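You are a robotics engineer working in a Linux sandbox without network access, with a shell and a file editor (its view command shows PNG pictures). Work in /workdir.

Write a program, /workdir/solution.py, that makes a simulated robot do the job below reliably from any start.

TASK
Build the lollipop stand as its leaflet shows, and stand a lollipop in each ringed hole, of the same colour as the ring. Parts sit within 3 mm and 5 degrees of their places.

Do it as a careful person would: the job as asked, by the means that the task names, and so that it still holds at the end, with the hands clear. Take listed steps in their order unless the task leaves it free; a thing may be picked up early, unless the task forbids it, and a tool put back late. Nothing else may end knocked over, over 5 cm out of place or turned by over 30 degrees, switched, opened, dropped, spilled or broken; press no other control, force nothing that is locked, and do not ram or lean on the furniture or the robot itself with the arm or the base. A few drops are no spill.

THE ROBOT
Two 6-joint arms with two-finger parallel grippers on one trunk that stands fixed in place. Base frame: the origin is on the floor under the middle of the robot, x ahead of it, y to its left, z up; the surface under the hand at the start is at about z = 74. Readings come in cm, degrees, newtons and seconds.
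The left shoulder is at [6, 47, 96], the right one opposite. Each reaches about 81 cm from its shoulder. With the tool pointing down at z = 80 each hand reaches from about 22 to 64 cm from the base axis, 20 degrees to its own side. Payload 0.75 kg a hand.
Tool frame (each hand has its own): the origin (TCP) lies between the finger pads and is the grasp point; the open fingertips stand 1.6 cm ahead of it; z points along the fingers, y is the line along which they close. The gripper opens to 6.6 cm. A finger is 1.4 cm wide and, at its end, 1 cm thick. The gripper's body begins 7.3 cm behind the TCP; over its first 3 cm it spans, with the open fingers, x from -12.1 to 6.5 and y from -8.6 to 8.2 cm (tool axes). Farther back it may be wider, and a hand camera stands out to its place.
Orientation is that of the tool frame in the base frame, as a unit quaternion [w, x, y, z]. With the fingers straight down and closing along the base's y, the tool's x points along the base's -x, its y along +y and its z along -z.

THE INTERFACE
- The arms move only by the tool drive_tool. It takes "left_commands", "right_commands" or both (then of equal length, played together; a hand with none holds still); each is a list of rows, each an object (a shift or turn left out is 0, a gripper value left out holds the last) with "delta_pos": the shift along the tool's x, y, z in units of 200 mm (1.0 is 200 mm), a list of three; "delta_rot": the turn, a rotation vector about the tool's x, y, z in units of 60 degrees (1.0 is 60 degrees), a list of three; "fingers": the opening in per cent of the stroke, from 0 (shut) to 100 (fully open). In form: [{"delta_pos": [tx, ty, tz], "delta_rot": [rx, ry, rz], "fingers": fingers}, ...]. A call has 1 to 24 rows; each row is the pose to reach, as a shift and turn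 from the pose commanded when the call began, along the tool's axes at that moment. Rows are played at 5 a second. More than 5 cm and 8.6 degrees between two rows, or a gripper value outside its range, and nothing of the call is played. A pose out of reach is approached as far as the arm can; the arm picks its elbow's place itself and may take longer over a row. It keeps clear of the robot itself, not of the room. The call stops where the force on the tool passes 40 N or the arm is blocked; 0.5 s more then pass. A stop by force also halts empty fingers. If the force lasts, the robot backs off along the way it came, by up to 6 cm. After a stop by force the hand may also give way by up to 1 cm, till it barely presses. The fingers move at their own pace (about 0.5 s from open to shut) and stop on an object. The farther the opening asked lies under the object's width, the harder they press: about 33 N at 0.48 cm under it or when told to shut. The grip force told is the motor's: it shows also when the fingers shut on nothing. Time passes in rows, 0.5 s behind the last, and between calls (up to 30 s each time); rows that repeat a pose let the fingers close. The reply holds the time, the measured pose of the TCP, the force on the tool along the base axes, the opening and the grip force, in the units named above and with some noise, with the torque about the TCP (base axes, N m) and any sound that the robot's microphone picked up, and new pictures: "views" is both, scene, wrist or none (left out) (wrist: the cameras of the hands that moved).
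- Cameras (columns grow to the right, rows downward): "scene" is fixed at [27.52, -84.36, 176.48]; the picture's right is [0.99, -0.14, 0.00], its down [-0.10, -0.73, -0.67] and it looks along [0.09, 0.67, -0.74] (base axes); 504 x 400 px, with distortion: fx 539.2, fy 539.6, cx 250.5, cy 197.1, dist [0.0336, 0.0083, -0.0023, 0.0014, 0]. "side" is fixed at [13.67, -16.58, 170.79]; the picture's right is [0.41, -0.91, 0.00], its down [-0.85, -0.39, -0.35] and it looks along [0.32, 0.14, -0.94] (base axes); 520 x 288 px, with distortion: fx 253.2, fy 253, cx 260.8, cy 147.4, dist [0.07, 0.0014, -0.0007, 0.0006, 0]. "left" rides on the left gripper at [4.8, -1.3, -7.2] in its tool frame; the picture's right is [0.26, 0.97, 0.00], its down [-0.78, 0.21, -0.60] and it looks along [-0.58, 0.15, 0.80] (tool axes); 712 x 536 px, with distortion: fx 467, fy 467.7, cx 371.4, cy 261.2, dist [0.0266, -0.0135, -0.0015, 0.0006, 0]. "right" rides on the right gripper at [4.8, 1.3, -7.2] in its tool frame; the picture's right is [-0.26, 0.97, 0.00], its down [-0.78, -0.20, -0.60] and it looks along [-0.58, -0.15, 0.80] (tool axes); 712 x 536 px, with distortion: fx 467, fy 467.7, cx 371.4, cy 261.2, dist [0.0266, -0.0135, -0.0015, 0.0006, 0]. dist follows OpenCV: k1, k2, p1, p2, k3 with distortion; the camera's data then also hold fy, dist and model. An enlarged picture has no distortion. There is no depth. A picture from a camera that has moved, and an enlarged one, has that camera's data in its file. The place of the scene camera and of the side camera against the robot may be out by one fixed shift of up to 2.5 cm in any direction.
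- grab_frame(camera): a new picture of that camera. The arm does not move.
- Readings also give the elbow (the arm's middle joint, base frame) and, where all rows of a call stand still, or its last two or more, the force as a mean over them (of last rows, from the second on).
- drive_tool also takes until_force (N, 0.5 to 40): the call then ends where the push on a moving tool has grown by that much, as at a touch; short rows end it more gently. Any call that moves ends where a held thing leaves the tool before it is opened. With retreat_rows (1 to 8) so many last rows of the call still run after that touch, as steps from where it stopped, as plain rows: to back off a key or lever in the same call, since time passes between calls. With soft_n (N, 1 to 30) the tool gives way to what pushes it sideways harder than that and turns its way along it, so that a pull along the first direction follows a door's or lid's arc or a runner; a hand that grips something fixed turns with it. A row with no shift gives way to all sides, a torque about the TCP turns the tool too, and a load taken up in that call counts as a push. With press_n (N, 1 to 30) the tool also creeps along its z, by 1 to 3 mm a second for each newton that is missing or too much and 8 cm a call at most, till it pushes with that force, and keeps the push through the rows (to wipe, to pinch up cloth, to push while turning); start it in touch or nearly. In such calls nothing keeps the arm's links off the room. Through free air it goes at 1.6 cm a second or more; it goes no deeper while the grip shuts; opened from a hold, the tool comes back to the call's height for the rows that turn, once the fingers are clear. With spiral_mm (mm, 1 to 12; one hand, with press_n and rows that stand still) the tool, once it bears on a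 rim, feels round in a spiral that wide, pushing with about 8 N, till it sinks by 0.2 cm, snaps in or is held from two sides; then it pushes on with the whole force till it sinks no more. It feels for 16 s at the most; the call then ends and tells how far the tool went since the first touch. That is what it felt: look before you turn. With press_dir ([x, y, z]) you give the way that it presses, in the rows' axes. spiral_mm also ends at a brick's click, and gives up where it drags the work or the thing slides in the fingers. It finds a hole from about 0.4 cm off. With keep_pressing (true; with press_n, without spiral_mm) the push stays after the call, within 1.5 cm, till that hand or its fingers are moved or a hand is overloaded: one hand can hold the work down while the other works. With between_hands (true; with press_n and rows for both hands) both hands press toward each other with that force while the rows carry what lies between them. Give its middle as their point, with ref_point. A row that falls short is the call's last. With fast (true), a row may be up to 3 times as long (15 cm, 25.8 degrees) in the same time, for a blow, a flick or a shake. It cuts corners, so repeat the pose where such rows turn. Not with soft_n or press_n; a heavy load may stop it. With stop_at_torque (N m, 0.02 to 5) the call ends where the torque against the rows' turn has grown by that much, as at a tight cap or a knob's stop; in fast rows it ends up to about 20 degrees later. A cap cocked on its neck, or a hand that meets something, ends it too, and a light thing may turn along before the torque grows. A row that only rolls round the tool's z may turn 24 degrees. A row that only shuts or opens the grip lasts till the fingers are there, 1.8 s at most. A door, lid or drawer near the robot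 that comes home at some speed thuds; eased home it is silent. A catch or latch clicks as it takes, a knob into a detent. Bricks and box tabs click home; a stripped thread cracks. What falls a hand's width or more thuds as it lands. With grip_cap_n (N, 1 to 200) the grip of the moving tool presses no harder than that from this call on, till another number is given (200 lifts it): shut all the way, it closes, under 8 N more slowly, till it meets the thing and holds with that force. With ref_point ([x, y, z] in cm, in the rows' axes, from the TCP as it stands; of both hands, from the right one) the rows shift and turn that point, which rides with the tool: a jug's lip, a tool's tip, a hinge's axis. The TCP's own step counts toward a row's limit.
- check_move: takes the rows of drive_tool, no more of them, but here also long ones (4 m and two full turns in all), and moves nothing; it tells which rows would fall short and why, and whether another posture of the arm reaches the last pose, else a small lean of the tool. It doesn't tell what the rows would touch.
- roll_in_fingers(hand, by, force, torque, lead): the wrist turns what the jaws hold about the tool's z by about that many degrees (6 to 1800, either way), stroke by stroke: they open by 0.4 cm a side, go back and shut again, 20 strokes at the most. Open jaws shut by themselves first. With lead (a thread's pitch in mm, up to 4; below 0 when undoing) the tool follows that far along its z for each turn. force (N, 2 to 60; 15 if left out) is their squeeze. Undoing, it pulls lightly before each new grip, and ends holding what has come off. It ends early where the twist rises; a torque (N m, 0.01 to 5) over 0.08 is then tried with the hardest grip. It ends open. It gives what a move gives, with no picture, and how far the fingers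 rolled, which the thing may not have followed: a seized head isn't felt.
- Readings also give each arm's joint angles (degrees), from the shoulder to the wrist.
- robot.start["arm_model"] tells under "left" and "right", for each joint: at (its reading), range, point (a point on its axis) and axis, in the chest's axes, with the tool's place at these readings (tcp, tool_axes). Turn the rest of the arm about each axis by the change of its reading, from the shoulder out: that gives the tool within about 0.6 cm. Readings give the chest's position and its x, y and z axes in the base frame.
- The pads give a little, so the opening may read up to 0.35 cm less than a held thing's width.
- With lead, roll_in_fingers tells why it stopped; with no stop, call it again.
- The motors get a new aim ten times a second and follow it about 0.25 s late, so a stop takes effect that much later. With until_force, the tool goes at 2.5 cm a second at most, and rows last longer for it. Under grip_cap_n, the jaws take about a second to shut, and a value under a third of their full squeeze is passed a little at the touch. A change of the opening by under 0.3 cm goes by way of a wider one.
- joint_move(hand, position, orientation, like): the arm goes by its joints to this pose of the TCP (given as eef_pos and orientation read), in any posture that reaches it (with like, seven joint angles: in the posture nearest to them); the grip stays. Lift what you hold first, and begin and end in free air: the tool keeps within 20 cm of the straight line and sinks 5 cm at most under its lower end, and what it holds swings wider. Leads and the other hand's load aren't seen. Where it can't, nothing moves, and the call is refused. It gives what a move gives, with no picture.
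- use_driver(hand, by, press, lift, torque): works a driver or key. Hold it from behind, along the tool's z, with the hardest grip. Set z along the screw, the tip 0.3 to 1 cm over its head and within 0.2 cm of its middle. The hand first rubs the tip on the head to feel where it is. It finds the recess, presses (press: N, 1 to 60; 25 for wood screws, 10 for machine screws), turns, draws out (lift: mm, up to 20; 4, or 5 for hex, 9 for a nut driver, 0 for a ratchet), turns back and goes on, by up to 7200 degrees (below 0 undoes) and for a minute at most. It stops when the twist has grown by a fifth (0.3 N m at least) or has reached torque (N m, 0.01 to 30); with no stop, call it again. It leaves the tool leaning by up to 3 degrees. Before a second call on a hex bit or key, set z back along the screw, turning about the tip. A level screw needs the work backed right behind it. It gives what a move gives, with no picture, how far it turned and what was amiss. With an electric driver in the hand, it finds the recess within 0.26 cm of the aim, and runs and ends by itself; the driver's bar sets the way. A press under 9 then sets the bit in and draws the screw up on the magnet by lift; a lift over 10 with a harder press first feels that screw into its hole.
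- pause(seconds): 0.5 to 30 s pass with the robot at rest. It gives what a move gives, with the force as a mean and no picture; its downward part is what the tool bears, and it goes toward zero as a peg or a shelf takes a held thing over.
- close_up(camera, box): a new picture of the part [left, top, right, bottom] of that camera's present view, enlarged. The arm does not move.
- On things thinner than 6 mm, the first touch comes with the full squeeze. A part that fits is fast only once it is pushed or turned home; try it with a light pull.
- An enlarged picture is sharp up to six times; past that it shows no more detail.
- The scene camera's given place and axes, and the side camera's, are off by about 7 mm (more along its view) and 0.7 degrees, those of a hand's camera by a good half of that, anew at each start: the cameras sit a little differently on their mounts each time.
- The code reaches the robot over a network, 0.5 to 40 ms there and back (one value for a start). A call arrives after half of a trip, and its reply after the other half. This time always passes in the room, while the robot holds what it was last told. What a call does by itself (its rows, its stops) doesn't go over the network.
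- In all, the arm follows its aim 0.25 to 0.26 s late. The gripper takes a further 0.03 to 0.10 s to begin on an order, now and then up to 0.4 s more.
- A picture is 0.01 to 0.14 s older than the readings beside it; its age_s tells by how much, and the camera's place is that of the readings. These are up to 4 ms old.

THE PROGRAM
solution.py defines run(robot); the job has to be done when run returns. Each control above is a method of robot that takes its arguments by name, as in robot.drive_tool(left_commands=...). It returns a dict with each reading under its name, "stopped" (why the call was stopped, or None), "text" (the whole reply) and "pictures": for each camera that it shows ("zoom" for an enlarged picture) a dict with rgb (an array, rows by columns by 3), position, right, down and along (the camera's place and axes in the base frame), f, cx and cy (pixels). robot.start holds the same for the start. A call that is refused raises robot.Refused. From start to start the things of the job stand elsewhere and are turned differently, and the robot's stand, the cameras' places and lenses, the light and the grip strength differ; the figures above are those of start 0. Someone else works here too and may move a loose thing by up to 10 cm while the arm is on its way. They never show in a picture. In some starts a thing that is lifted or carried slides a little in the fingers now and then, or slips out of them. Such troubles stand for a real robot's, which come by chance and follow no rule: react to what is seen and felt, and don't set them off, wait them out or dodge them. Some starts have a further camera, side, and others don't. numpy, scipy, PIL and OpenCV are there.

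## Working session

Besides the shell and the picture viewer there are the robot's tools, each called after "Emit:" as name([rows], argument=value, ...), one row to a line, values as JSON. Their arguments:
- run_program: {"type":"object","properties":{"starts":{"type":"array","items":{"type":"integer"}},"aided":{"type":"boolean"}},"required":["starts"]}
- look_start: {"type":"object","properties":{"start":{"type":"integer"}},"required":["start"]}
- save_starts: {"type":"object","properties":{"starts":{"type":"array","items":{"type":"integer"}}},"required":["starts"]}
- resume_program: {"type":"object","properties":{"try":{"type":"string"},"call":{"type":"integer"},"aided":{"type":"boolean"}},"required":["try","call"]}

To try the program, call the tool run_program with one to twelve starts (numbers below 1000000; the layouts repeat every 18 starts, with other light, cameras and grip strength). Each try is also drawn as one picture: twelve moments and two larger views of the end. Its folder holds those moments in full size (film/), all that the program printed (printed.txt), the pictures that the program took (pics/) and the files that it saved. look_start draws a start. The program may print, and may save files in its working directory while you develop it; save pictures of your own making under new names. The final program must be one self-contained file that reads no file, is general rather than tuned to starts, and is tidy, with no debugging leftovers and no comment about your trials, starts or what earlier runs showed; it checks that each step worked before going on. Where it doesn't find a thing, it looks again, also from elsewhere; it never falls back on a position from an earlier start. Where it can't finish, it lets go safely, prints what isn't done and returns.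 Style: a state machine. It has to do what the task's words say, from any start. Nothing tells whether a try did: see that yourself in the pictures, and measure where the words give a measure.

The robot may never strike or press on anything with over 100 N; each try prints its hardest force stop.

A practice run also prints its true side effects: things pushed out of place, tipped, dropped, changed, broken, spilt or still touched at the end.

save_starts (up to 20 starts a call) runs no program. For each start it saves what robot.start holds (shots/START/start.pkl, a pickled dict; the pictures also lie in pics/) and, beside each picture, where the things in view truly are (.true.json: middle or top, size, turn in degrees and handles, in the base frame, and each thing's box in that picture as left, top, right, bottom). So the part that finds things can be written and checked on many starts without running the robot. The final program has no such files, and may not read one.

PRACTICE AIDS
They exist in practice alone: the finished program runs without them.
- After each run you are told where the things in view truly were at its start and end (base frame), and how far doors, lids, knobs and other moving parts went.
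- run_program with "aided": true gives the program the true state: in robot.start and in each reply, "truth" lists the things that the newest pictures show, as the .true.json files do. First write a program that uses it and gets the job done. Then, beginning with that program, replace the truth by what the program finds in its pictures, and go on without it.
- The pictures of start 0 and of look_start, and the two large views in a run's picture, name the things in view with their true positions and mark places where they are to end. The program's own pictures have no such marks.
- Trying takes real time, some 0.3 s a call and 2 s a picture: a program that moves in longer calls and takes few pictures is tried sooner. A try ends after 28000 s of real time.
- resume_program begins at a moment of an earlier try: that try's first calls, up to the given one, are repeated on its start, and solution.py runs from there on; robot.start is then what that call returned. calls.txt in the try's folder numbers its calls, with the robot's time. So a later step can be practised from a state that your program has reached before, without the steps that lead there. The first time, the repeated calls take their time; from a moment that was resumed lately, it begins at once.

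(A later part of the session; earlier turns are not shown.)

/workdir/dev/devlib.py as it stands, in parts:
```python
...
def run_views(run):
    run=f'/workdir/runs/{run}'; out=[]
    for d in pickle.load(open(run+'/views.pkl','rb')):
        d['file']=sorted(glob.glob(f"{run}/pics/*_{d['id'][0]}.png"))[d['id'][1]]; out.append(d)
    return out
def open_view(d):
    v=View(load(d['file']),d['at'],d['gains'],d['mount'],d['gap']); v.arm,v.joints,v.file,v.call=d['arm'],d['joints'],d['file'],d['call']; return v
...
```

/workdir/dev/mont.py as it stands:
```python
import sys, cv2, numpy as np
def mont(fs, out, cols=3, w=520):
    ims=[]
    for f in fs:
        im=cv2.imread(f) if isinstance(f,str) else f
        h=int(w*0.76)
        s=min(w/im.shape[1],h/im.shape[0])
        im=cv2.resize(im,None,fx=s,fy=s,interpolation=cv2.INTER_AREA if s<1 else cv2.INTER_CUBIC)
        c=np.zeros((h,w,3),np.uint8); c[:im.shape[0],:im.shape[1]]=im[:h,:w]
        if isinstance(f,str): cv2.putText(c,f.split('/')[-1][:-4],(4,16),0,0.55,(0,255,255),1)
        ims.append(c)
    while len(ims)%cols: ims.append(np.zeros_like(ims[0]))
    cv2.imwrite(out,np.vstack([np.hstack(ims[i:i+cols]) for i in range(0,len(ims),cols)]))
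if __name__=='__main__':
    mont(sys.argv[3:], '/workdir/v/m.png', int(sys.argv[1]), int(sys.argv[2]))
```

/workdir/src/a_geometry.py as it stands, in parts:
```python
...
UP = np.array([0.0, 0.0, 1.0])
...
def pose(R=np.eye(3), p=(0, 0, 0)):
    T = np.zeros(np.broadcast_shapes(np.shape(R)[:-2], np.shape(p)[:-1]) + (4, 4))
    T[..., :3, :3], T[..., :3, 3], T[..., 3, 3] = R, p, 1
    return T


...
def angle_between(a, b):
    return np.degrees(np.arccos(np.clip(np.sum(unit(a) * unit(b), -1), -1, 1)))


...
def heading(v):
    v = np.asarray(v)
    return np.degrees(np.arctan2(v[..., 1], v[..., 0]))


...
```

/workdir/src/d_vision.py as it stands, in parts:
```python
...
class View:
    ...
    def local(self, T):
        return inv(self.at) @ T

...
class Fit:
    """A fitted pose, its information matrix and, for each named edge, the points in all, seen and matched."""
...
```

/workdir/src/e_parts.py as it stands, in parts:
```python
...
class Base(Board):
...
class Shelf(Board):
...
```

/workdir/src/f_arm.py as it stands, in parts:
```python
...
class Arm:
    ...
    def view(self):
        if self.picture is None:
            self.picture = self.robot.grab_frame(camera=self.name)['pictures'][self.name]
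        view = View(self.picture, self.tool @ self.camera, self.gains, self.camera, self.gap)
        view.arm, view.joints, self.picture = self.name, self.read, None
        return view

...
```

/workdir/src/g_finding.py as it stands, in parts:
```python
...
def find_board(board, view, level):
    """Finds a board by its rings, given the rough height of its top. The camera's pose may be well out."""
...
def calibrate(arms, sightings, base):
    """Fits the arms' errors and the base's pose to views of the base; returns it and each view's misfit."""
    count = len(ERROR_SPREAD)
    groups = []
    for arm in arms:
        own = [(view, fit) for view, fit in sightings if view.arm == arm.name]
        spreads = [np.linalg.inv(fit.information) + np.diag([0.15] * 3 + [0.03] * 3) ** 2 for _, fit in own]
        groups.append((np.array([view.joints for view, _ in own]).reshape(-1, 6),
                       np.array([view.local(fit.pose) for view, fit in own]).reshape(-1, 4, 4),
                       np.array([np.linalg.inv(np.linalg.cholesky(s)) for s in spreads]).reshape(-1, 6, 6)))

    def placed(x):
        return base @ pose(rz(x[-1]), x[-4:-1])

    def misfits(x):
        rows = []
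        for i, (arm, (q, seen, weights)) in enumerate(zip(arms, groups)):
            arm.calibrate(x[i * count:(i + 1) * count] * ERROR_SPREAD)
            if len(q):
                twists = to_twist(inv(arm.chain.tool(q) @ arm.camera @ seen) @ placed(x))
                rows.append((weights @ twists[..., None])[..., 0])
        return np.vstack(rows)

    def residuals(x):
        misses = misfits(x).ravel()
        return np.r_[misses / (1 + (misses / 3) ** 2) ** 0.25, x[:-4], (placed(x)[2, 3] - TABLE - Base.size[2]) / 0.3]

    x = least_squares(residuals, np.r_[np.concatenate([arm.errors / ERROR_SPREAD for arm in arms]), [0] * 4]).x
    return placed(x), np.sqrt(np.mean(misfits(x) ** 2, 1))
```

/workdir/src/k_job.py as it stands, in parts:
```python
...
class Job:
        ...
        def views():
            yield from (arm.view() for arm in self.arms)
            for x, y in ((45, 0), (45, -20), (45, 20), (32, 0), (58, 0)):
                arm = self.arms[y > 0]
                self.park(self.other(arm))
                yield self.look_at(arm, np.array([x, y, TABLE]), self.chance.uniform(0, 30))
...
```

```bash
cd /workdir/runs; for r in 018_start1 018_start3 018_start8 018_start15; do echo "=== $r"; grep -v '^      ?' $r/printed.txt | awk '{print} /^Setback/{n++; if(n>=2) exit}' | cut -c1-230 | tail -n 42; grep Setback $r/printed.txt | sort | uniq -c; done
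```

```text
=== 018_start1
[0 0s] find_base 
[0 0s] calibrate_arms 
right [0.35 0.4  0.52 0.44 0.44 0.83 0.62 0.15] [ 0.   -0.27  0.45  1.65  2.15 -2.52 -0.14 -0.35  0.    0.   -0.   -0.09 -0.2  -0.01 -0.04 -0.1  -0.05  0.29] [45.77  2.04 76.65] 0.2790449225548487
left [0.62 0.45 0.63 0.45 0.59 0.61 0.63 0.71 0.48 0.26 0.29 0.34 0.4  0.42 0.43 0.48] [-0.69 -0.2   0.12  0.43 -0.17  1.89  0.07 -0.11 -0.   -0.02  0.19 -0.05  0.31  0.42  0.03 -0.1  -0.09 -0.36] [46.42  1.33 76.68] -0.5664117313
[31 92s] find_parts 
    shelf [33.1 -1.8 75.6]; sign [48.3 40.8 76.6]; post [ 35.7 -28.6  79.4]; post [ 34.1 -21.9  79.3]; pink [47.  34.5 75.3]; blue [35.5 33.7 75.4]; purple [44.9 53.2 82.2]; orange [35.3 23.  77.4]; green MISSING; yellow [ 40.6 -4
[31 92s] survey 
[41 133s] find_parts 
    shelf [33.1 -1.8 75.6]; sign MISSING; post [ 35.8 -28.5  79.8]; post [ 34.1 -21.9  79.2]; pink [47.  34.5 75.3]; blue [35.5 33.7 75.4]; purple MISSING; orange [35.4 23.  77.4]; green MISSING; yellow [58.  12.6 75.4]; red [66.2
[41 133s] survey 
[50 176s] find_parts 
    shelf [33.1 -1.8 75.6]; sign MISSING; post [ 35.8 -28.4  79.8]; post [ 34.1 -21.9  79.2]; pink [47.  34.5 75.3]; blue [35.5 33.7 75.4]; purple MISSING; orange [35.4 23.  77.4]; green MISSING; yellow MISSING; red [66.2 32.5 75.
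[50 176s] choose 
[50 176s] approach ('post', 'right', 2.1, 'seat')
     fit0 post turn [0. 0. 0.] move [0. 0. 0.] body 0/48 pin 0/12 shoulder 0/22
Setback: the post is not where it was.
[53 209s] recover 
[55 212s] survey 
[73 248s] find_parts 
    shelf [33.3 -0.4 76.1]; sign MISSING; post [ 36.8 -27.   80. ]; post [37.9 52.2 77.8]; pink [47.1 34.5 75.3]; blue [35.5 33.7 75.4]; purple [ 54.8 -14.3  76.8]; orange MISSING; green [30.1 16.6 75.3]; yellow MISSING; red [66.2
[73 248s] survey 
[85 293s] find_parts 
    shelf [33.3 -0.4 76.1]; sign MISSING; post MISSING; post MISSING; pink [47.  34.5 75.3]; blue [35.5 33.7 75.4]; purple MISSING; orange [35.3 23.  77.4]; green [30.1 16.6 75.3]; yellow MISSING; red [66.2 32.5 75.4]; brown [25.3
[85 293s] survey 
[97 343s] find_parts 
    shelf [33.3 -0.4 76.1]; sign MISSING; post MISSING; post MISSING; pink [47.  34.5 75.3]; blue [35.5 33.7 75.4]; purple MISSING; orange [35.3 23.  77.4]; green [30.1 16.6 75.3]; yellow [58.  12.5 75.3]; red [66.2 32.5 75.4]; br
[97 343s] choose 
[97 343s] approach ('yellow lollipop', 'left', 7.5, array([30.53, 38.36]))
     fit1 yellow lollipop turn [ 0.1 -4.6  0.1] move [-0.   -0.01  0.03] head 34/45 stick 10/10
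[99 374s] grasp 
     gap 2.6 miss [0.05 0.04 0.05]
     fit2 yellow lollipop turn [  2.1 -11.4   0.1] move [-0.14  0.02  0.16] head 20/28 stick 6/13
[102 379s] carry 
[103 383s] lay_down 
     fit3 yellow lollipop turn [  2.2 -29.1   0.4] move [-0.01  0.02 -0.02] head 21/28 stick 6/19 tip 0/6
Setback: a pose is out of the reach of the left arm.
      1 Setback: a pose is out of the reach of the left arm.
     16 Setback: no part that is next in turn can be reached.
      1 Setback: the fingers missed the post.
      6 Setback: the post is not where it was.
=== 018_start3
[33 96s] find_parts 
    shelf [26.1 -3.3 77.4]; sign [ 50.6 -26.5  76.8]; post MISSING; post MISSING; pink [49.6 27.1 75.4]; blue [30.5 10.3 75.4]; purple MISSING; orange MISSING; green MISSING; yellow [34.4 27.  75.4]; red [37.7 21.5 81.8]; brown [3
[33 96s] survey 
[42 133s] find_parts 
    shelf [26.1 -3.3 77.4]; sign [ 50.5 -26.5  77.2]; post MISSING; post MISSING; pink [49.6 27.1 75.4]; blue [30.5 10.3 75.4]; purple MISSING; orange MISSING; green MISSING; yellow [34.3 27.  75.4]; red [37.7 21.4 81.8]; brown [3
[42 133s] survey 
[51 174s] find_parts 
    shelf [26.1 -3.3 77.4]; sign [ 50.4 -26.8  77.5]; post MISSING; post MISSING; pink [49.6 27.1 75.4]; blue [30.5 10.3 75.4]; purple [53.7 10.5 75.4]; orange MISSING; green MISSING; yellow [34.4 27.  75.4]; red [37.7 21.4 81.8];
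[51 174s] choose 
[51 174s] approach ('blue lollipop', 'left', 9.8, array([56.75, 30.08]))
     fit0 blue lollipop turn [-0.6  1.9 -0. ] move [-0.05 -0.   -0.01] head 15/18 stick 37/40 tip 0/6
[53 202s] grasp 
     gap 0.26 miss [ 0.21 -0.02  0.  ]
     fit1 blue lollipop turn [-2.7 16.1  0. ] move [ 0. -0.  0.] stick 14/20 tip 6/6
[57 209s] carry 
[58 214s] lay_down 
     fit2 blue lollipop turn [ 0.2  0.8 -0. ] move [-0.   -0.01  0.  ] stick 18/19 tip 6/6
[59 216s] release 
[61 219s] choose 
[61 219s] approach ('yellow lollipop', 'left', 9.4, array([29.25, 30.07]))
     fit3 yellow lollipop turn [-0.6  2.7 -0. ] move [-0.01  0.03  0.07] head 36/48 stick 11/11
[63 226s] grasp 
     gap 2.69 miss [-0.14 -0.07  0.02]
     fit4 yellow lollipop turn [-3.8 -1.8  0. ] move [-0.   -0.08  0.06] head 23/32 stick 0/1
[66 231s] carry 
[68 237s] lay_down 
     fit5 yellow lollipop turn [-1.1 -1.4  0. ] move [-0.06 -0.04 -0.18] head 23/31 stick 0/2
[69 239s] release 
[71 242s] choose 
Setback: no part that is next in turn can be reached.
[71 242s] recover 
[71 242s] survey 
[89 284s] find_parts 
    shelf [26.8 -3.  77. ]; sign MISSING; post [30.6 48.9 79.6]; post MISSING; pink [49.6 27.1 75.4]; blue [56.8 30.5 75.3]; purple MISSING; orange [37.2 52.7 75.4]; green MISSING; yellow [29.1 30.3 75.3]; red [37.6 21.4 81.7]; br
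[89 284s] survey 
[101 336s] find_parts 
    shelf [26.8 -3.  77. ]; sign MISSING; post MISSING; post MISSING; pink [49.6 27.1 75.4]; blue [56.8 30.5 75.3]; purple MISSING; orange MISSING; green MISSING; yellow [29.1 30.3 75.3]; red [37.6 21.4 81.7]; brown MISSING
[101 336s] survey 
[112 388s] find_parts 
    shelf [26.8 -3.  77. ]; sign MISSING; post MISSING; post MISSING; pink [49.6 27.1 75.4]; blue [56.8 30.5 75.4]; purple [53.7 10.6 75.4]; orange MISSING; green MISSING; yellow [29.1 30.3 75.3]; red [37.6 21.4 81.7]; brown [62.1
[112 388s] choose 
Setback: no part that is next in turn can be reached.
     14 Setback: no part that is next in turn can be reached.
      4 Setback: the fingers missed the post.
      1 Setback: the post is not in its seat.
      5 Setback: the post is not where it was.
=== 018_start8
[52 174s] approach ('post', 'right', 0.6, 'seat')
     fit0 post turn [-0.8 -0.3  3.2] move [ 0.03 -0.11  0.04] body 43/48 shoulder 24/30
[56 212s] grasp 
     gap 1.89 miss [0.14 0.15 0.14]
     fit1 post turn [-0.3 -0.3  0. ] move [-0.1   0.28  0.08] body 26/30 shoulder 2/8
[59 217s] carry 
[60 222s] line_up 
     fit2 post turn [ 1.2 -1.3  0. ] move [ 0.    0.04 -0.02] body 28/33 shoulder 0/8
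     fit3 base turn [ 0. -0. -0.] move [ 0.03 -0.02 -0.  ] green 36/36 orange 36/36 red 36/36 rim 111/120 yellow 36/36
     fit4 base turn [-0. -0. -0.] move [-0.05  0.04  0.05] green 36/36 orange 36/36 red 36/36 rim 118/128 yellow 36/36
     fit5 post turn [-2.4  3.3  0.1] move [-0.23 -0.79 -0.93] body 73/92 pin 39/52 shoulder 31/35
     hover off [-0.09 -0.12  1.9 ] turn [-0.5  0.   0.1] F [-0.7, -0.3, 1.9] dq [-0.44  0.31  0.47  0.5  -0.38 -0.38] gap 1.87
     hover off [ 0.04 -0.06  2.02] turn [-0.   0.2  0. ] F [0.9, 0.6, 1.5] dq [-0.29  0.19  0.63  0.11 -0.51 -0.06] gap 1.87
[66 240s] insert 
     entry off [ 0.04 -0.01  1.14] turn [-0.1 -0.   0.1] F [0.1, 0.6, 2.3] dq [-0.31  0.18  0.82  0.37 -0.69 -0.22] gap 1.87
     half off [0.07 0.01 0.54] turn [ 0.  -0.  -0.3] F [-0.8, 0.8, -0.2] dq [-0.35  0.2   0.73  0.57 -0.43 -0.74] gap 1.87
     push 1 off [ 0.04 -0.    0.09] turn [-0.  -0.  -0.3] F [-0.1, -0.1, 5.1] dq [-0.37  0.48  0.71  0.6  -0.29 -0.81] gap 1.87
[70 245s] release 
[72 248s] check 
     fit6 base turn [-0.3 -0.   0.2] move [ 0.09 -0.02  0.39] green 36/36 orange 36/36 red 36/36 rim 109/128 yellow 36/36
     fit7 post turn [1.3 1.6 0. ] move [ 0.14 -0.09 -0.05] body 66/96 pin 19/36 shoulder 23/50
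     home? post [ 1.29  1.63  0.    0.05 -0.01 -0.05] True
[73 248s] choose 
Setback: no part that is next in turn can be reached.
[73 248s] recover 
[73 248s] survey 
     home? post [ 0.54 -1.   -0.    0.15 -0.02  0.49] True
[92 291s] find_parts 
    shelf [34.5 -5.9 76.8]; sign [ 46.7 -31.3  77.3]; post [51.4 -0.7 81.3]; post [ 41.  -46.4  79.9]; pink MISSING; blue [63.8 22.3 75.4]; purple [ 54.1 -25.9  76.7]; orange [55.9 23.3 75.4]; green [41.9 25.3 75.4]; yellow [34.7 
[92 291s] survey 
[103 334s] find_parts 
    shelf [34.6 -5.2 77.1]; sign [ 46.6 -31.6  76.9]; post [ 37.1 -28.5  79.2]; post MISSING; pink MISSING; blue [63.8 22.2 75.4]; purple MISSING; orange [55.9 23.2 75.4]; green [41.9 25.3 75.4]; yellow [34.7 26.3 75.4]; red [31.8
[103 334s] survey 
[115 391s] find_parts 
    shelf [34.6 -5.2 77.1]; sign [ 46.6 -31.6  76.9]; post [50.5  0.1 80.3]; post [38.  42.7 77.4]; pink [57.8 -1.9 75.3]; blue [63.8 22.2 75.4]; purple MISSING; orange [55.9 23.3 75.4]; green [41.9 25.3 75.4]; yellow [34.7 26.3 7
[115 391s] choose 
[115 391s] approach ('post', 'left', 0.6, 'seat')
     fit8 post turn [ 0.7  0.4 -0. ] move [-0.01 -0.06 -0.06] body 48/48 shoulder 26/26
[118 427s] grasp 
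     gap 1.84 miss [-0.02 -0.13  0.01]
     fit9 post turn [-0.2 -0.2  0. ] move [-0.02  0.04 -0.05] shoulder 9/9
Setback: the post is not in the hand as it was.
      1 Setback: no part that is next in turn can be reached.
      9 Setback: the base is not where it was.
     14 Setback: the post is not in the hand as it was.
=== 018_start15
[0 0s] find_base 
[0 0s] calibrate_arms 
right [0.29 0.5  0.65 0.39 0.41 0.66 0.54 0.39] [-0.   -0.27 -0.11 -1.21 -0.01 -2.15 -0.03  0.17 -0.   -0.    0.   -0.08 -0.3   0.18 -0.04  0.3  -0.22  0.03] [47.18 -8.87 76.65] -0.32308415531859336
left [0.29 0.47 0.65 0.41 0.39 0.68 0.53 0.42 0.5  0.32 0.32 0.61 0.28 0.31 0.63 0.45] [ 0.18 -0.06 -0.21  0.16  1.76 -1.87  0.2  -0.21  0.    0.01 -0.01  0.01 -0.54 -0.09 -0.03  0.02  0.53  0.17] [46.69 -8.35 76.69] 0.39609522667
[31 88s] find_parts 
    shelf [ 35.3 -19.1  76.8]; sign MISSING; post MISSING; post MISSING; pink [31.6 23.4 75.4]; blue MISSING; purple [55.4 24.4 75.4]; orange [27.5 20.8 75.4]; green [67.  20.4 75.3]; yellow [60.  -9.3 75.4]; red [44.  22.8 75.4];
[31 88s] survey 
[42 130s] find_parts 
    shelf [ 35.3 -19.1  76.8]; sign MISSING; post [ 45.  -37.2  79.8]; post [ 43.7 -30.4  79.9]; pink [31.7 23.4 75.4]; blue MISSING; purple [55.4 24.4 75.3]; orange [27.5 20.8 75.4]; green [67.  20.4 75.3]; yellow [60.1 -9.3 75.4
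[42 130s] survey 
[52 172s] find_parts 
    shelf [ 35.3 -19.1  76.8]; sign MISSING; post [ 44.9 -37.1  79.7]; post [ 43.6 -30.1  79.3]; pink [31.7 23.4 75.4]; blue MISSING; purple [55.4 24.4 75.4]; orange [27.5 20.8 75.4]; green [67.  20.4 75.4]; yellow [60.1 -9.3 75.4
[52 172s] choose 
[52 172s] approach ('yellow lollipop', 'right', 7.6, array([ 34.87, -34.93]))
     fit0 yellow lollipop turn [-0.5 -4.3  0. ] move [ 0.02 -0.45  0.05] head 37/44 stick 25/25
[55 203s] grasp 
     gap 2.59 miss [0.06 0.03 0.05]
     fit1 yellow lollipop turn [-0.4 -0.2  0. ] move [-0.06 -0.23  0.12] head 23/32 stick 23/26
[58 208s] carry 
[59 212s] lay_down 
     fit2 yellow lollipop turn [-4.6 -9.  -0.1] move [ 0.01  0.11 -0.07] head 23/32 stick 11/27
[60 214s] release 
[62 217s] choose 
[62 217s] approach ('post', 'right', 0.6, 'seat')
     fit3 post turn [-0.   0.5  0.3] move [ 0.03  0.37 -0.  ] body 18/48 shoulder 3/32
Setback: the post is not where it was.
[65 229s] recover 
[67 232s] survey 
[84 266s] find_parts 
    shelf [ 35.1 -19.1  75.6]; sign [ 54.1 -32.   76.3]; post MISSING; post MISSING; pink [31.7 23.5 75.3]; blue MISSING; purple [55.3 24.4 75.4]; orange [27.6 20.9 75.9]; green [66.9 20.4 75.4]; yellow MISSING; red [43.9 22.8 75.
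[84 266s] survey 
[97 313s] find_parts 
    shelf [ 35.3 -19.4  75.8]; sign [36.2 38.1 76.4]; post MISSING; post MISSING; pink [31.6 23.4 75.4]; blue [31.7 -1.7 75.3]; purple [55.3 24.4 75.4]; orange [27.5 20.8 75.3]; green [66.9 20.4 75.5]; yellow MISSING; red [44.  22
[97 313s] survey 
[110 375s] find_parts 
    shelf [ 35.3 -19.4  75.8]; sign [36.2 38.1 76.7]; post [ 45.5 -37.1  79.1]; post MISSING; pink [31.6 23.4 75.4]; blue [32.  -1.3 75.8]; purple [55.3 24.4 75.5]; orange [27.5 20.8 75.3]; green [66.9 20.3 75.4]; yellow MISSING; 
[110 375s] choose 
[110 375s] approach ('post', 'right', 0.6, 'seat')
     fit4 post turn [-0.2  0.2 -0.7] move [-0.5   0.19  0.01] body 12/48 shoulder 2/30
Setback: the post is not where it was.
     18 Setback: no part that is next in turn can be reached.
      6 Setback: the post is not where it was.
```

```bash
cd /workdir/dev; diff src_old1/f_arm.py ../src/f_arm.py; diff <(sed -n '/def calibrate_arms/,/return self.find_parts/p' src_old1/k_job.py) <(sed -n '/def calibrate_arms/,/return self.find_parts/p' ../src/k_job.py); diff <(sed -n '/^def calibrate/,$p' src_old1/g_finding.py) <(sed -n '/^def calibrate/,$p' ../src/g_finding.py); cat > t37.py <<'E'
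from devlib import *
D=run_views(sys.argv[1]); base,shelf=Base('b'),Shelf('s')
for d in D[:int(sys.argv[2])]:
    v=open_view(d); out=[]
    for b,z in ((base,76.6),(shelf,75.8)):
        F=find_board(b,v,z)
        out.append('%s %s h%.1f tilt %.1f'%(b.name,F.pose[:3,3],heading(F.pose[:3,0]),angle_between(F.pose[:3,2],UP)) if F else '-')
    print(d['call'],d['id'],d['arm'],os.path.basename(d['file']),out)
E
python3 t37.py 018_start1 40
```

```text
135c135
<     def play(self, path, gap=None, look=False, **options):
---
>     def play(self, path, gap=None, look=False):
145,146c145,146
<             reply = self.robot.drive_tool(**{self.name + '_commands': rows}, views=views, **options)
<             self.take(reply)
---
>             reply = self.call(self.robot.drive_tool, **{self.name + '_commands': rows}, views=views)
>             stopped = reply['stopped'] or (np.abs(part[-1] - self.read).max() > 12 and 'it fell short')
148c148
<             if reply['stopped'] or np.abs(self.command - self.read).max() > 12:
---
>             if stopped or 'out of reach' in reply['text']:
150c150,151
<                 raise Setback(f"the {self.name} arm stopped: {reply['stopped'] or 'it fell short'}")
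---
>             if stopped:
>                 raise Setback(f'the {self.name} arm stopped ({stopped})')
152,153c153,162
<     def set_gap(self, gap, **options):
<         self.play([self.command] * 2, gap, **options)
---
>     def call(self, control, **arguments):
>         try:
>             reply = control(**arguments)
>         except self.robot.Refused as refusal:
>             raise Setback(f'a move of the {self.name} arm was refused ({refusal})') from None
>         self.take(reply)
>         return reply
> 
>     def set_gap(self, gap):
>         self.play([self.command] * 2, gap)
159,160c168,170
<         self.take(self.robot.joint_move(hand=self.name, position=T[:3, 3].tolist(), orientation=[w, x, y, z]))
<         self.command, self.in_step = self.read, True
---
>         self.command = self.read
>         self.call(self.robot.joint_move, hand=self.name, position=T[:3, 3].tolist(), orientation=[w, x, y, z])
>         self.in_step = True
200a211
>             self.play([goal - JOINT_SAG] * 2, look=look)
208c219
<     def slide(self, T, step=1.0, **options):
---
>     def slide(self, T, look=False):
210c221
<         count = max(2, math.ceil(norm(T[:3, 3] - self.tool[:3, 3]) / step))
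---
>         count = max(2, math.ceil(norm(T[:3, 3] - self.tool[:3, 3])))
215c226
<         self.play([*(q[1:] + lead), q[-1] + lead], **options)
---
>         self.play([*(q[1:] + lead), q[-1] + lead], look=look)
217c228
<     def arrive(self, T, back, learn=0.7, **options):
---
>     def arrive(self, T, back, learn=0.7, look=False):
224,225c235,237
<         self.play([goal + self.lead + (way + sense * JOINT_SLACK) * share for share in (1, 1, 1, 0.6, 0.3, 0.1, 0)], **options)
<         self.trail[side] = np.clip(self.trail[side] + learn * (goal - self.read), -1.5, 1.5)
---
>         shares = np.array([1, 1, 1, 0.6, 0.3, 0.1, 0])[:, None]
>         self.play(goal + self.lead + (way + sense * JOINT_SLACK) * shares, look=look)
>         self.trail[side] = np.clip(self.trail[side] + learn * (goal - self.read), -2.5, 2.5)
2c2,3
<         sightings = []
---
>         """Each camera views the base from many postures, which tells how far its arm's readings are out."""
>         self.views, sightings = [], []
7c8
<             for goal in spread_out(q, 0.7 * strain, 8, arm.read):
---
>             for goal in spread_out(q, 0.7 * strain, 8, arm.read) if len(q) else ():
9,11c10,11
<                 view = arm.view()
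<                 self.views.append(view)
<                 fit = find_board(self.base, view, self.base.pose[2, 3])
---
>                 self.views.append(arm.view())
>                 fit = find_board(self.base, self.views[-1], self.base.pose[2, 3])
13,19c13,24
<                     sightings.append((view, fit))
<             self.base.pose, misfit = calibrate(self.arms, sightings, self.base.pose)
<             print(arm.name, misfit, arm.errors, self.base.pose[:3, 3], heading(self.base.pose[:3, 0]))
<             self.survey(arm)
<         for view in self.views:
<             arm = self.arms[view.arm == 'left']
<             view.at = arm.chain.tool(view.joints) @ arm.camera
---
>                     sightings.append((self.views[-1], fit))
>             if sum(view.arm == arm.name for view, _ in sightings) < 4:
>                 raise Setback(f'the {arm.name} camera has too few views of the base')
>             self.base.pose, misfits = calibrate(self.arms, sightings, self.base.pose)
>             dev_print(arm.name, misfits, arm.errors, self.base.pose[:3, 3], heading(self.base.pose[:3, 0]))
>             if np.median(misfits) > 3:
>                 raise Setback(f'the views of the {arm.name} camera disagree')
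>             for view in self.views:
>                 viewer = self.arms[view.arm == 'left']
>                 view.at = viewer.chain.tool(view.joints) @ viewer.camera
>             self.look_around(arm)
>         self.is_calibrated = True
0 ('right', 0) None 000_right.png ['-', '-']
0 ('left', 0) None 000_left.png ['-', '-']
0 ('right', 0) right 000_right.png ['-', 's [36.71  0.3  76.49] h-0.7 tilt 1.6']
0 ('left', 0) left 000_left.png ['b [47.21  2.2  76.23] h2.1 tilt 0.2', '-']
2 ('right', 1) right 002_right.png ['b [45.3   1.73 76.17] h1.5 tilt 0.5', '-']
3 ('right', 2) right 004_right.png ['b [44.98  0.95 76.35] h2.4 tilt 1.1', 's [33.44 -1.77 75.75] h3.7 tilt 0.9']
4 ('right', 3) right 005_right.png ['b [44.95  1.05 76.11] h1.7 tilt 1.4', 's [33.38 -1.54 75.51] h3.2 tilt 1.0']
6 ('right', 4) right 008_right.png ['b [45.43 -0.47 75.5 ] h-0.7 tilt 3.6', 's [33.76 -2.59 75.13] h0.7 tilt 3.5']
7 ('right', 5) right 009_right.png ['b [44.13  1.44 76.46] h2.1 tilt 2.3', 's [32.55 -1.22 76.09] h3.6 tilt 2.0']
8 ('right', 6) right 011_right.png ['b [44.69  0.76 76.07] h1.5 tilt 1.8', 's [33.13 -1.8  75.63] h3.0 tilt 1.7']
9 ('right', 7) right 012_right.png ['b [45.36 -0.35 76.04] h0.1 tilt 3.5', 's [33.72 -2.63 75.71] h1.5 tilt 3.0']
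10 ('right', 8) right 014_right.png ['b [46.7  -0.57 76.05] h-1.2 tilt 2.8', 's [35.01 -2.58 75.26] h0.1 tilt 2.9']
11 ('right', 9) right 015_right.png ['b [44.49 -0.05 74.76] h0.4 tilt 3.0', 's [32.85 -2.42 74.46] h1.8 tilt 3.2']
12 ('right', 10) right 017_right.png ['-', '-']
13 ('right', 11) right 018_right.png ['-', '-']
14 ('right', 12) right 019_right.png ['-', '-']
15 ('right', 13) right 021_right.png ['-', '-']
16 ('right', 14) right 022_right.png ['b [44.08  0.02 75.72] h0.3 tilt 2.3', 's [32.41 -2.28 75.28] h1.6 tilt 2.6']
18 ('left', 1) left 025_left.png ['b [46.4   1.35 76.72] h-0.5 tilt 0.1', 's [34.76 -0.82 75.81] h0.9 tilt 0.4']
19 ('left', 2) left 026_left.png ['b [46.42  1.31 76.67] h-0.5 tilt 0.0', 's [34.76 -0.78 75.87] h0.8 tilt 0.5']
20 ('left', 3) left 028_left.png ['b [46.42  1.33 76.7 ] h-0.6 tilt 0.2', 's [34.76 -0.77 75.89] h0.8 tilt 0.9']
21 ('left', 4) left 029_left.png ['b [46.44  1.31 76.66] h-0.6 tilt 0.0', 's [34.76 -0.79 75.88] h0.9 tilt 0.2']
22 ('left', 5) left 031_left.png ['b [46.4   1.33 76.72] h-0.6 tilt 0.1', 's [34.75 -0.76 75.91] h0.8 tilt 0.3']
23 ('left', 6) left 032_left.png ['b [46.43  1.34 76.69] h-0.6 tilt 0.3', 's [34.78 -0.74 75.84] h0.9 tilt 0.3']
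25 ('left', 7) left 036_left.png ['b [46.44  1.34 76.69] h-0.5 tilt 0.1', 's [34.78 -0.76 75.88] h0.8 tilt 1.7']
26 ('left', 8) left 037_left.png ['b [46.39  1.31 76.67] h-0.6 tilt 0.1', 's [34.74 -0.78 75.89] h0.8 tilt 0.2']
27 ('left', 9) left 038_left.png ['-', 's [34.8  -0.76 75.9 ] h1.0 tilt 0.7']
28 ('left', 10) left 040_left.png ['-', 's [34.78 -0.73 75.8 ] h0.9 tilt 0.2']
29 ('left', 11) left 041_left.png ['-', '-']
30 ('left', 12) left 042_left.png ['-', '-']
31 ('left', 13) left 044_left.png ['-', '-']
33 ('right', 15) right 047_right.png ['b [42.04  1.78 75.85] h1.5 tilt 2.0', 's [30.46 -0.9  75.7 ] h2.9 tilt 2.9']
34 ('right', 16) right 048_right.png ['b [42.65  1.46 76.39] h1.3 tilt 2.9', 's [31.06 -1.07 76.2 ] h2.6 tilt 2.7']
35 ('right', 17) right 049_right.png ['-', '-']
36 ('right', 18) right 051_right.png ['b [45.4  -0.31 75.79] h-0.7 tilt 2.5', '-']
38 ('left', 14) left 054_left.png ['b [46.46  1.38 76.69] h-0.6 tilt 0.1', 's [34.83 -0.73 75.83] h0.9 tilt 0.1']
39 ('left', 15) left 055_left.png ['-', '-']
40 ('left', 16) left 056_left.png ['-', '-']
41 ('left', 17) left 058_left.png ['-', '-']
43 ('right', 19) right 061_right.png ['b [42.6   3.07 77.64] h1.8 tilt 2.1', 's [31.06  0.62 77.05] h3.2 tilt 2.0']
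```

```bash
cd /workdir; python3 - <<'E'
p='src/g_finding.py'; s=open(p).read()
s=s.replace('''    """Fits the arms' errors and the base's pose to views of the base; returns it and each view's misfit."""''','''    """Fits the arms' errors and the base's pose to its poses in the cameras; returns it and each view's misfit."""''')
s=s.replace("np.array([view.local(fit.pose) for view, fit in own])","np.array([fit.pose for _, fit in own])")
open(p,'w').write(s)
p='src/k_job.py'; s=open(p).read()
s=s.replace('''                self.views.append(arm.view())
                fit = find_board(self.base, self.views[-1], self.base.pose[2, 3])
                if fit:
                    sightings.append((self.views[-1], fit))
''','''                view = arm.view()
                self.views.append(view)
                fit = find_board(self.base, view, self.base.pose[2, 3])
                if fit:
                    sightings.append((view, Fit(view.local(fit.pose), fit.information, fit.counts)))
''')
open(p,'w').write(s)
E
cd dev; cat fv.py; rm -f ../v/m.png; python3 fv.py 4 480 018_start1:1,2,3 018_start3:0,1,2,4,5,35 018_start8:9 018_start15:1,2
```

```text
"""fv.py COLS WIDTH run:index[,index..][:z] ...  shows fits (z = crop to the part)"""
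from devlib import *
def part_of(f):
    k=f['kind']; return Lollipop(f['name'].split()[0]) if k=='Lollipop' else globals()[k](f['name'])
def show(run,idx,zoom):
    F=pickle.load(open(f'/workdir/runs/{run}/fits.pkl','rb')); V={d['id']:d for d in run_views(run)}; out=[]
    for i in idx:
        f=F[i]
        for vid,at in f['views']:
            v=open_view(V[vid]); v.at=at; same=[g for g in F if any(x[0]==vid for x in g['views'])]; sc=2 if zoom else 1
            im=None
            for g in same:
                v.at=[x[1] for x in g['views'] if x[0]==vid][0]; im=draw(v,part_of(g).outline,g['pose'],im,scale=sc)
            if zoom:
                P=part_of(f); uv=v.project(apply(f['pose'],np.vstack([e.points for e in P.outline((inv(f['pose'])@v.at)[:3,3])])))
                lo=np.clip(uv.min(0)-40,0,[712,536]); hi=np.clip(uv.max(0)+40,0,[712,536]); im=im[int(lo[1])*sc:int(hi[1])*sc,int(lo[0])*sc:int(hi[0])*sc].copy()
            cv2.putText(im,f"{i%len(F)} c{f['call']} {f['state']}",(4,18),0,0.7,(0,255,255),2); out.append(im)
    return out
if __name__=='__main__':
    if len(sys.argv)==2:
        for i,f in enumerate(pickle.load(open(f'/workdir/runs/{sys.argv[1]}/fits.pkl','rb'))): print(i,f['call'],f['state'],f['name'],end='; ')
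        sys.exit()
    ims=[]
    for a in sys.argv[3:]:
        p=a.split(':'); ims+=show(p[0],[int(x) for x in p[1].split(',')],len(p)>2)
    mont(ims,'/workdir/v/m.png',int(sys.argv[1]),int(sys.argv[2]))
```

View /workdir/v/m.png

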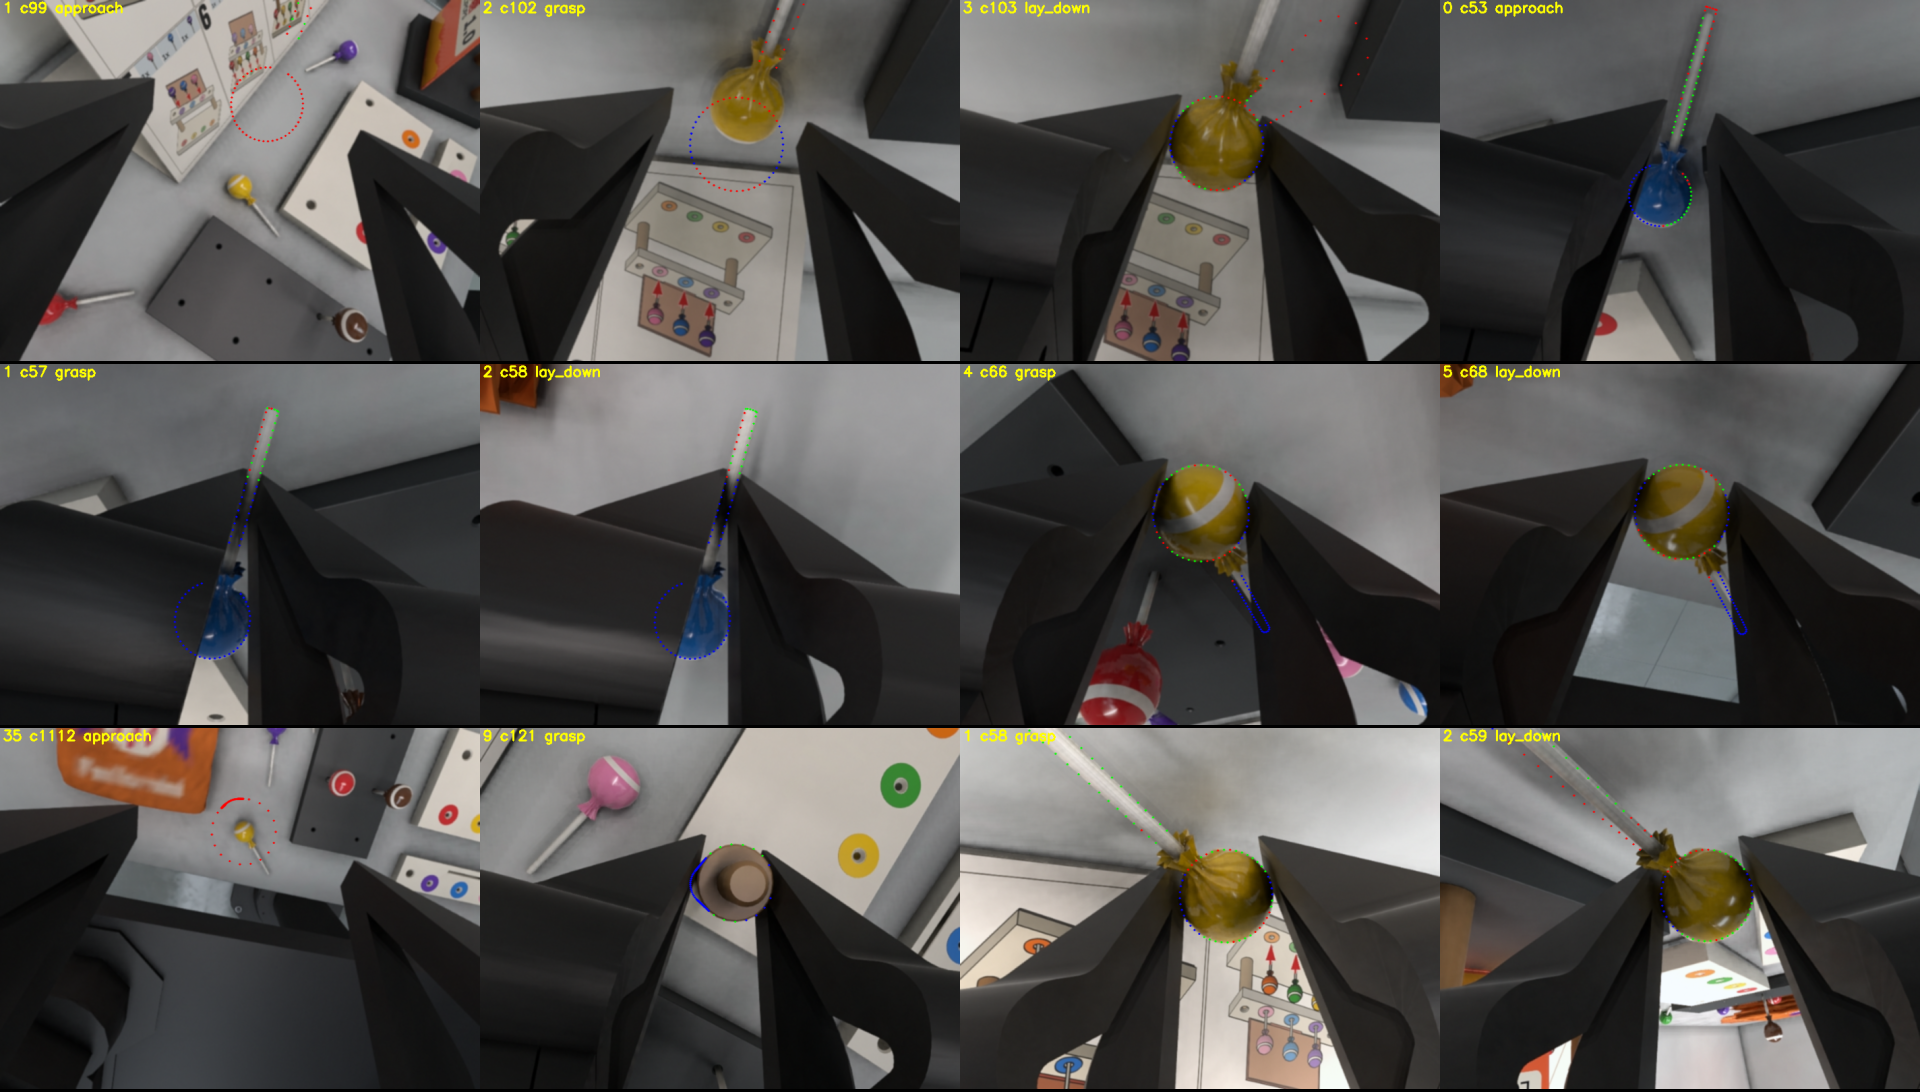

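```bash
cd /workdir/dev; sed -i "s|sorted(glob.glob(f\"{run}/pics/\*_{d\['id'\]\[0\]}.png\"))|files[d['id'][0]]|" devlib.py; python3 - <<'E'
p='devlib.py'; s=open(p).read()
s=s.replace("run=f'/workdir/runs/{run}'; out=[]","run=f'/workdir/runs/{run}'; out=[]\n    files={c:sorted(glob.glob(f'{run}/pics/*_{c}.png'),key=lambda f:int(os.path.basename(f).split('_')[0])) for c in ('left','right','scene','side')}")
open(p,'w').write(s)
E
grep -n files devlib.py | cut -c1-150; rm -f ../v/m.png; python3 fv.py 4 480 018_start1:1,2,3 018_start3:35; du -sh ../runs; df -h /workdir | tail -1
```

```text
35:    files={c:sorted(glob.glob(f'{run}/pics/*_{c}.png'),key=lambda f:int(os.path.basename(f).split('_')[0])) for c in ('left','right','scene','side'
37:        d['file']=files[d['id'][0]][d['id'][1]]; out.append(d)
1.9G	../runs
/dev/vda        252G  3.4G   78G   5% /
```

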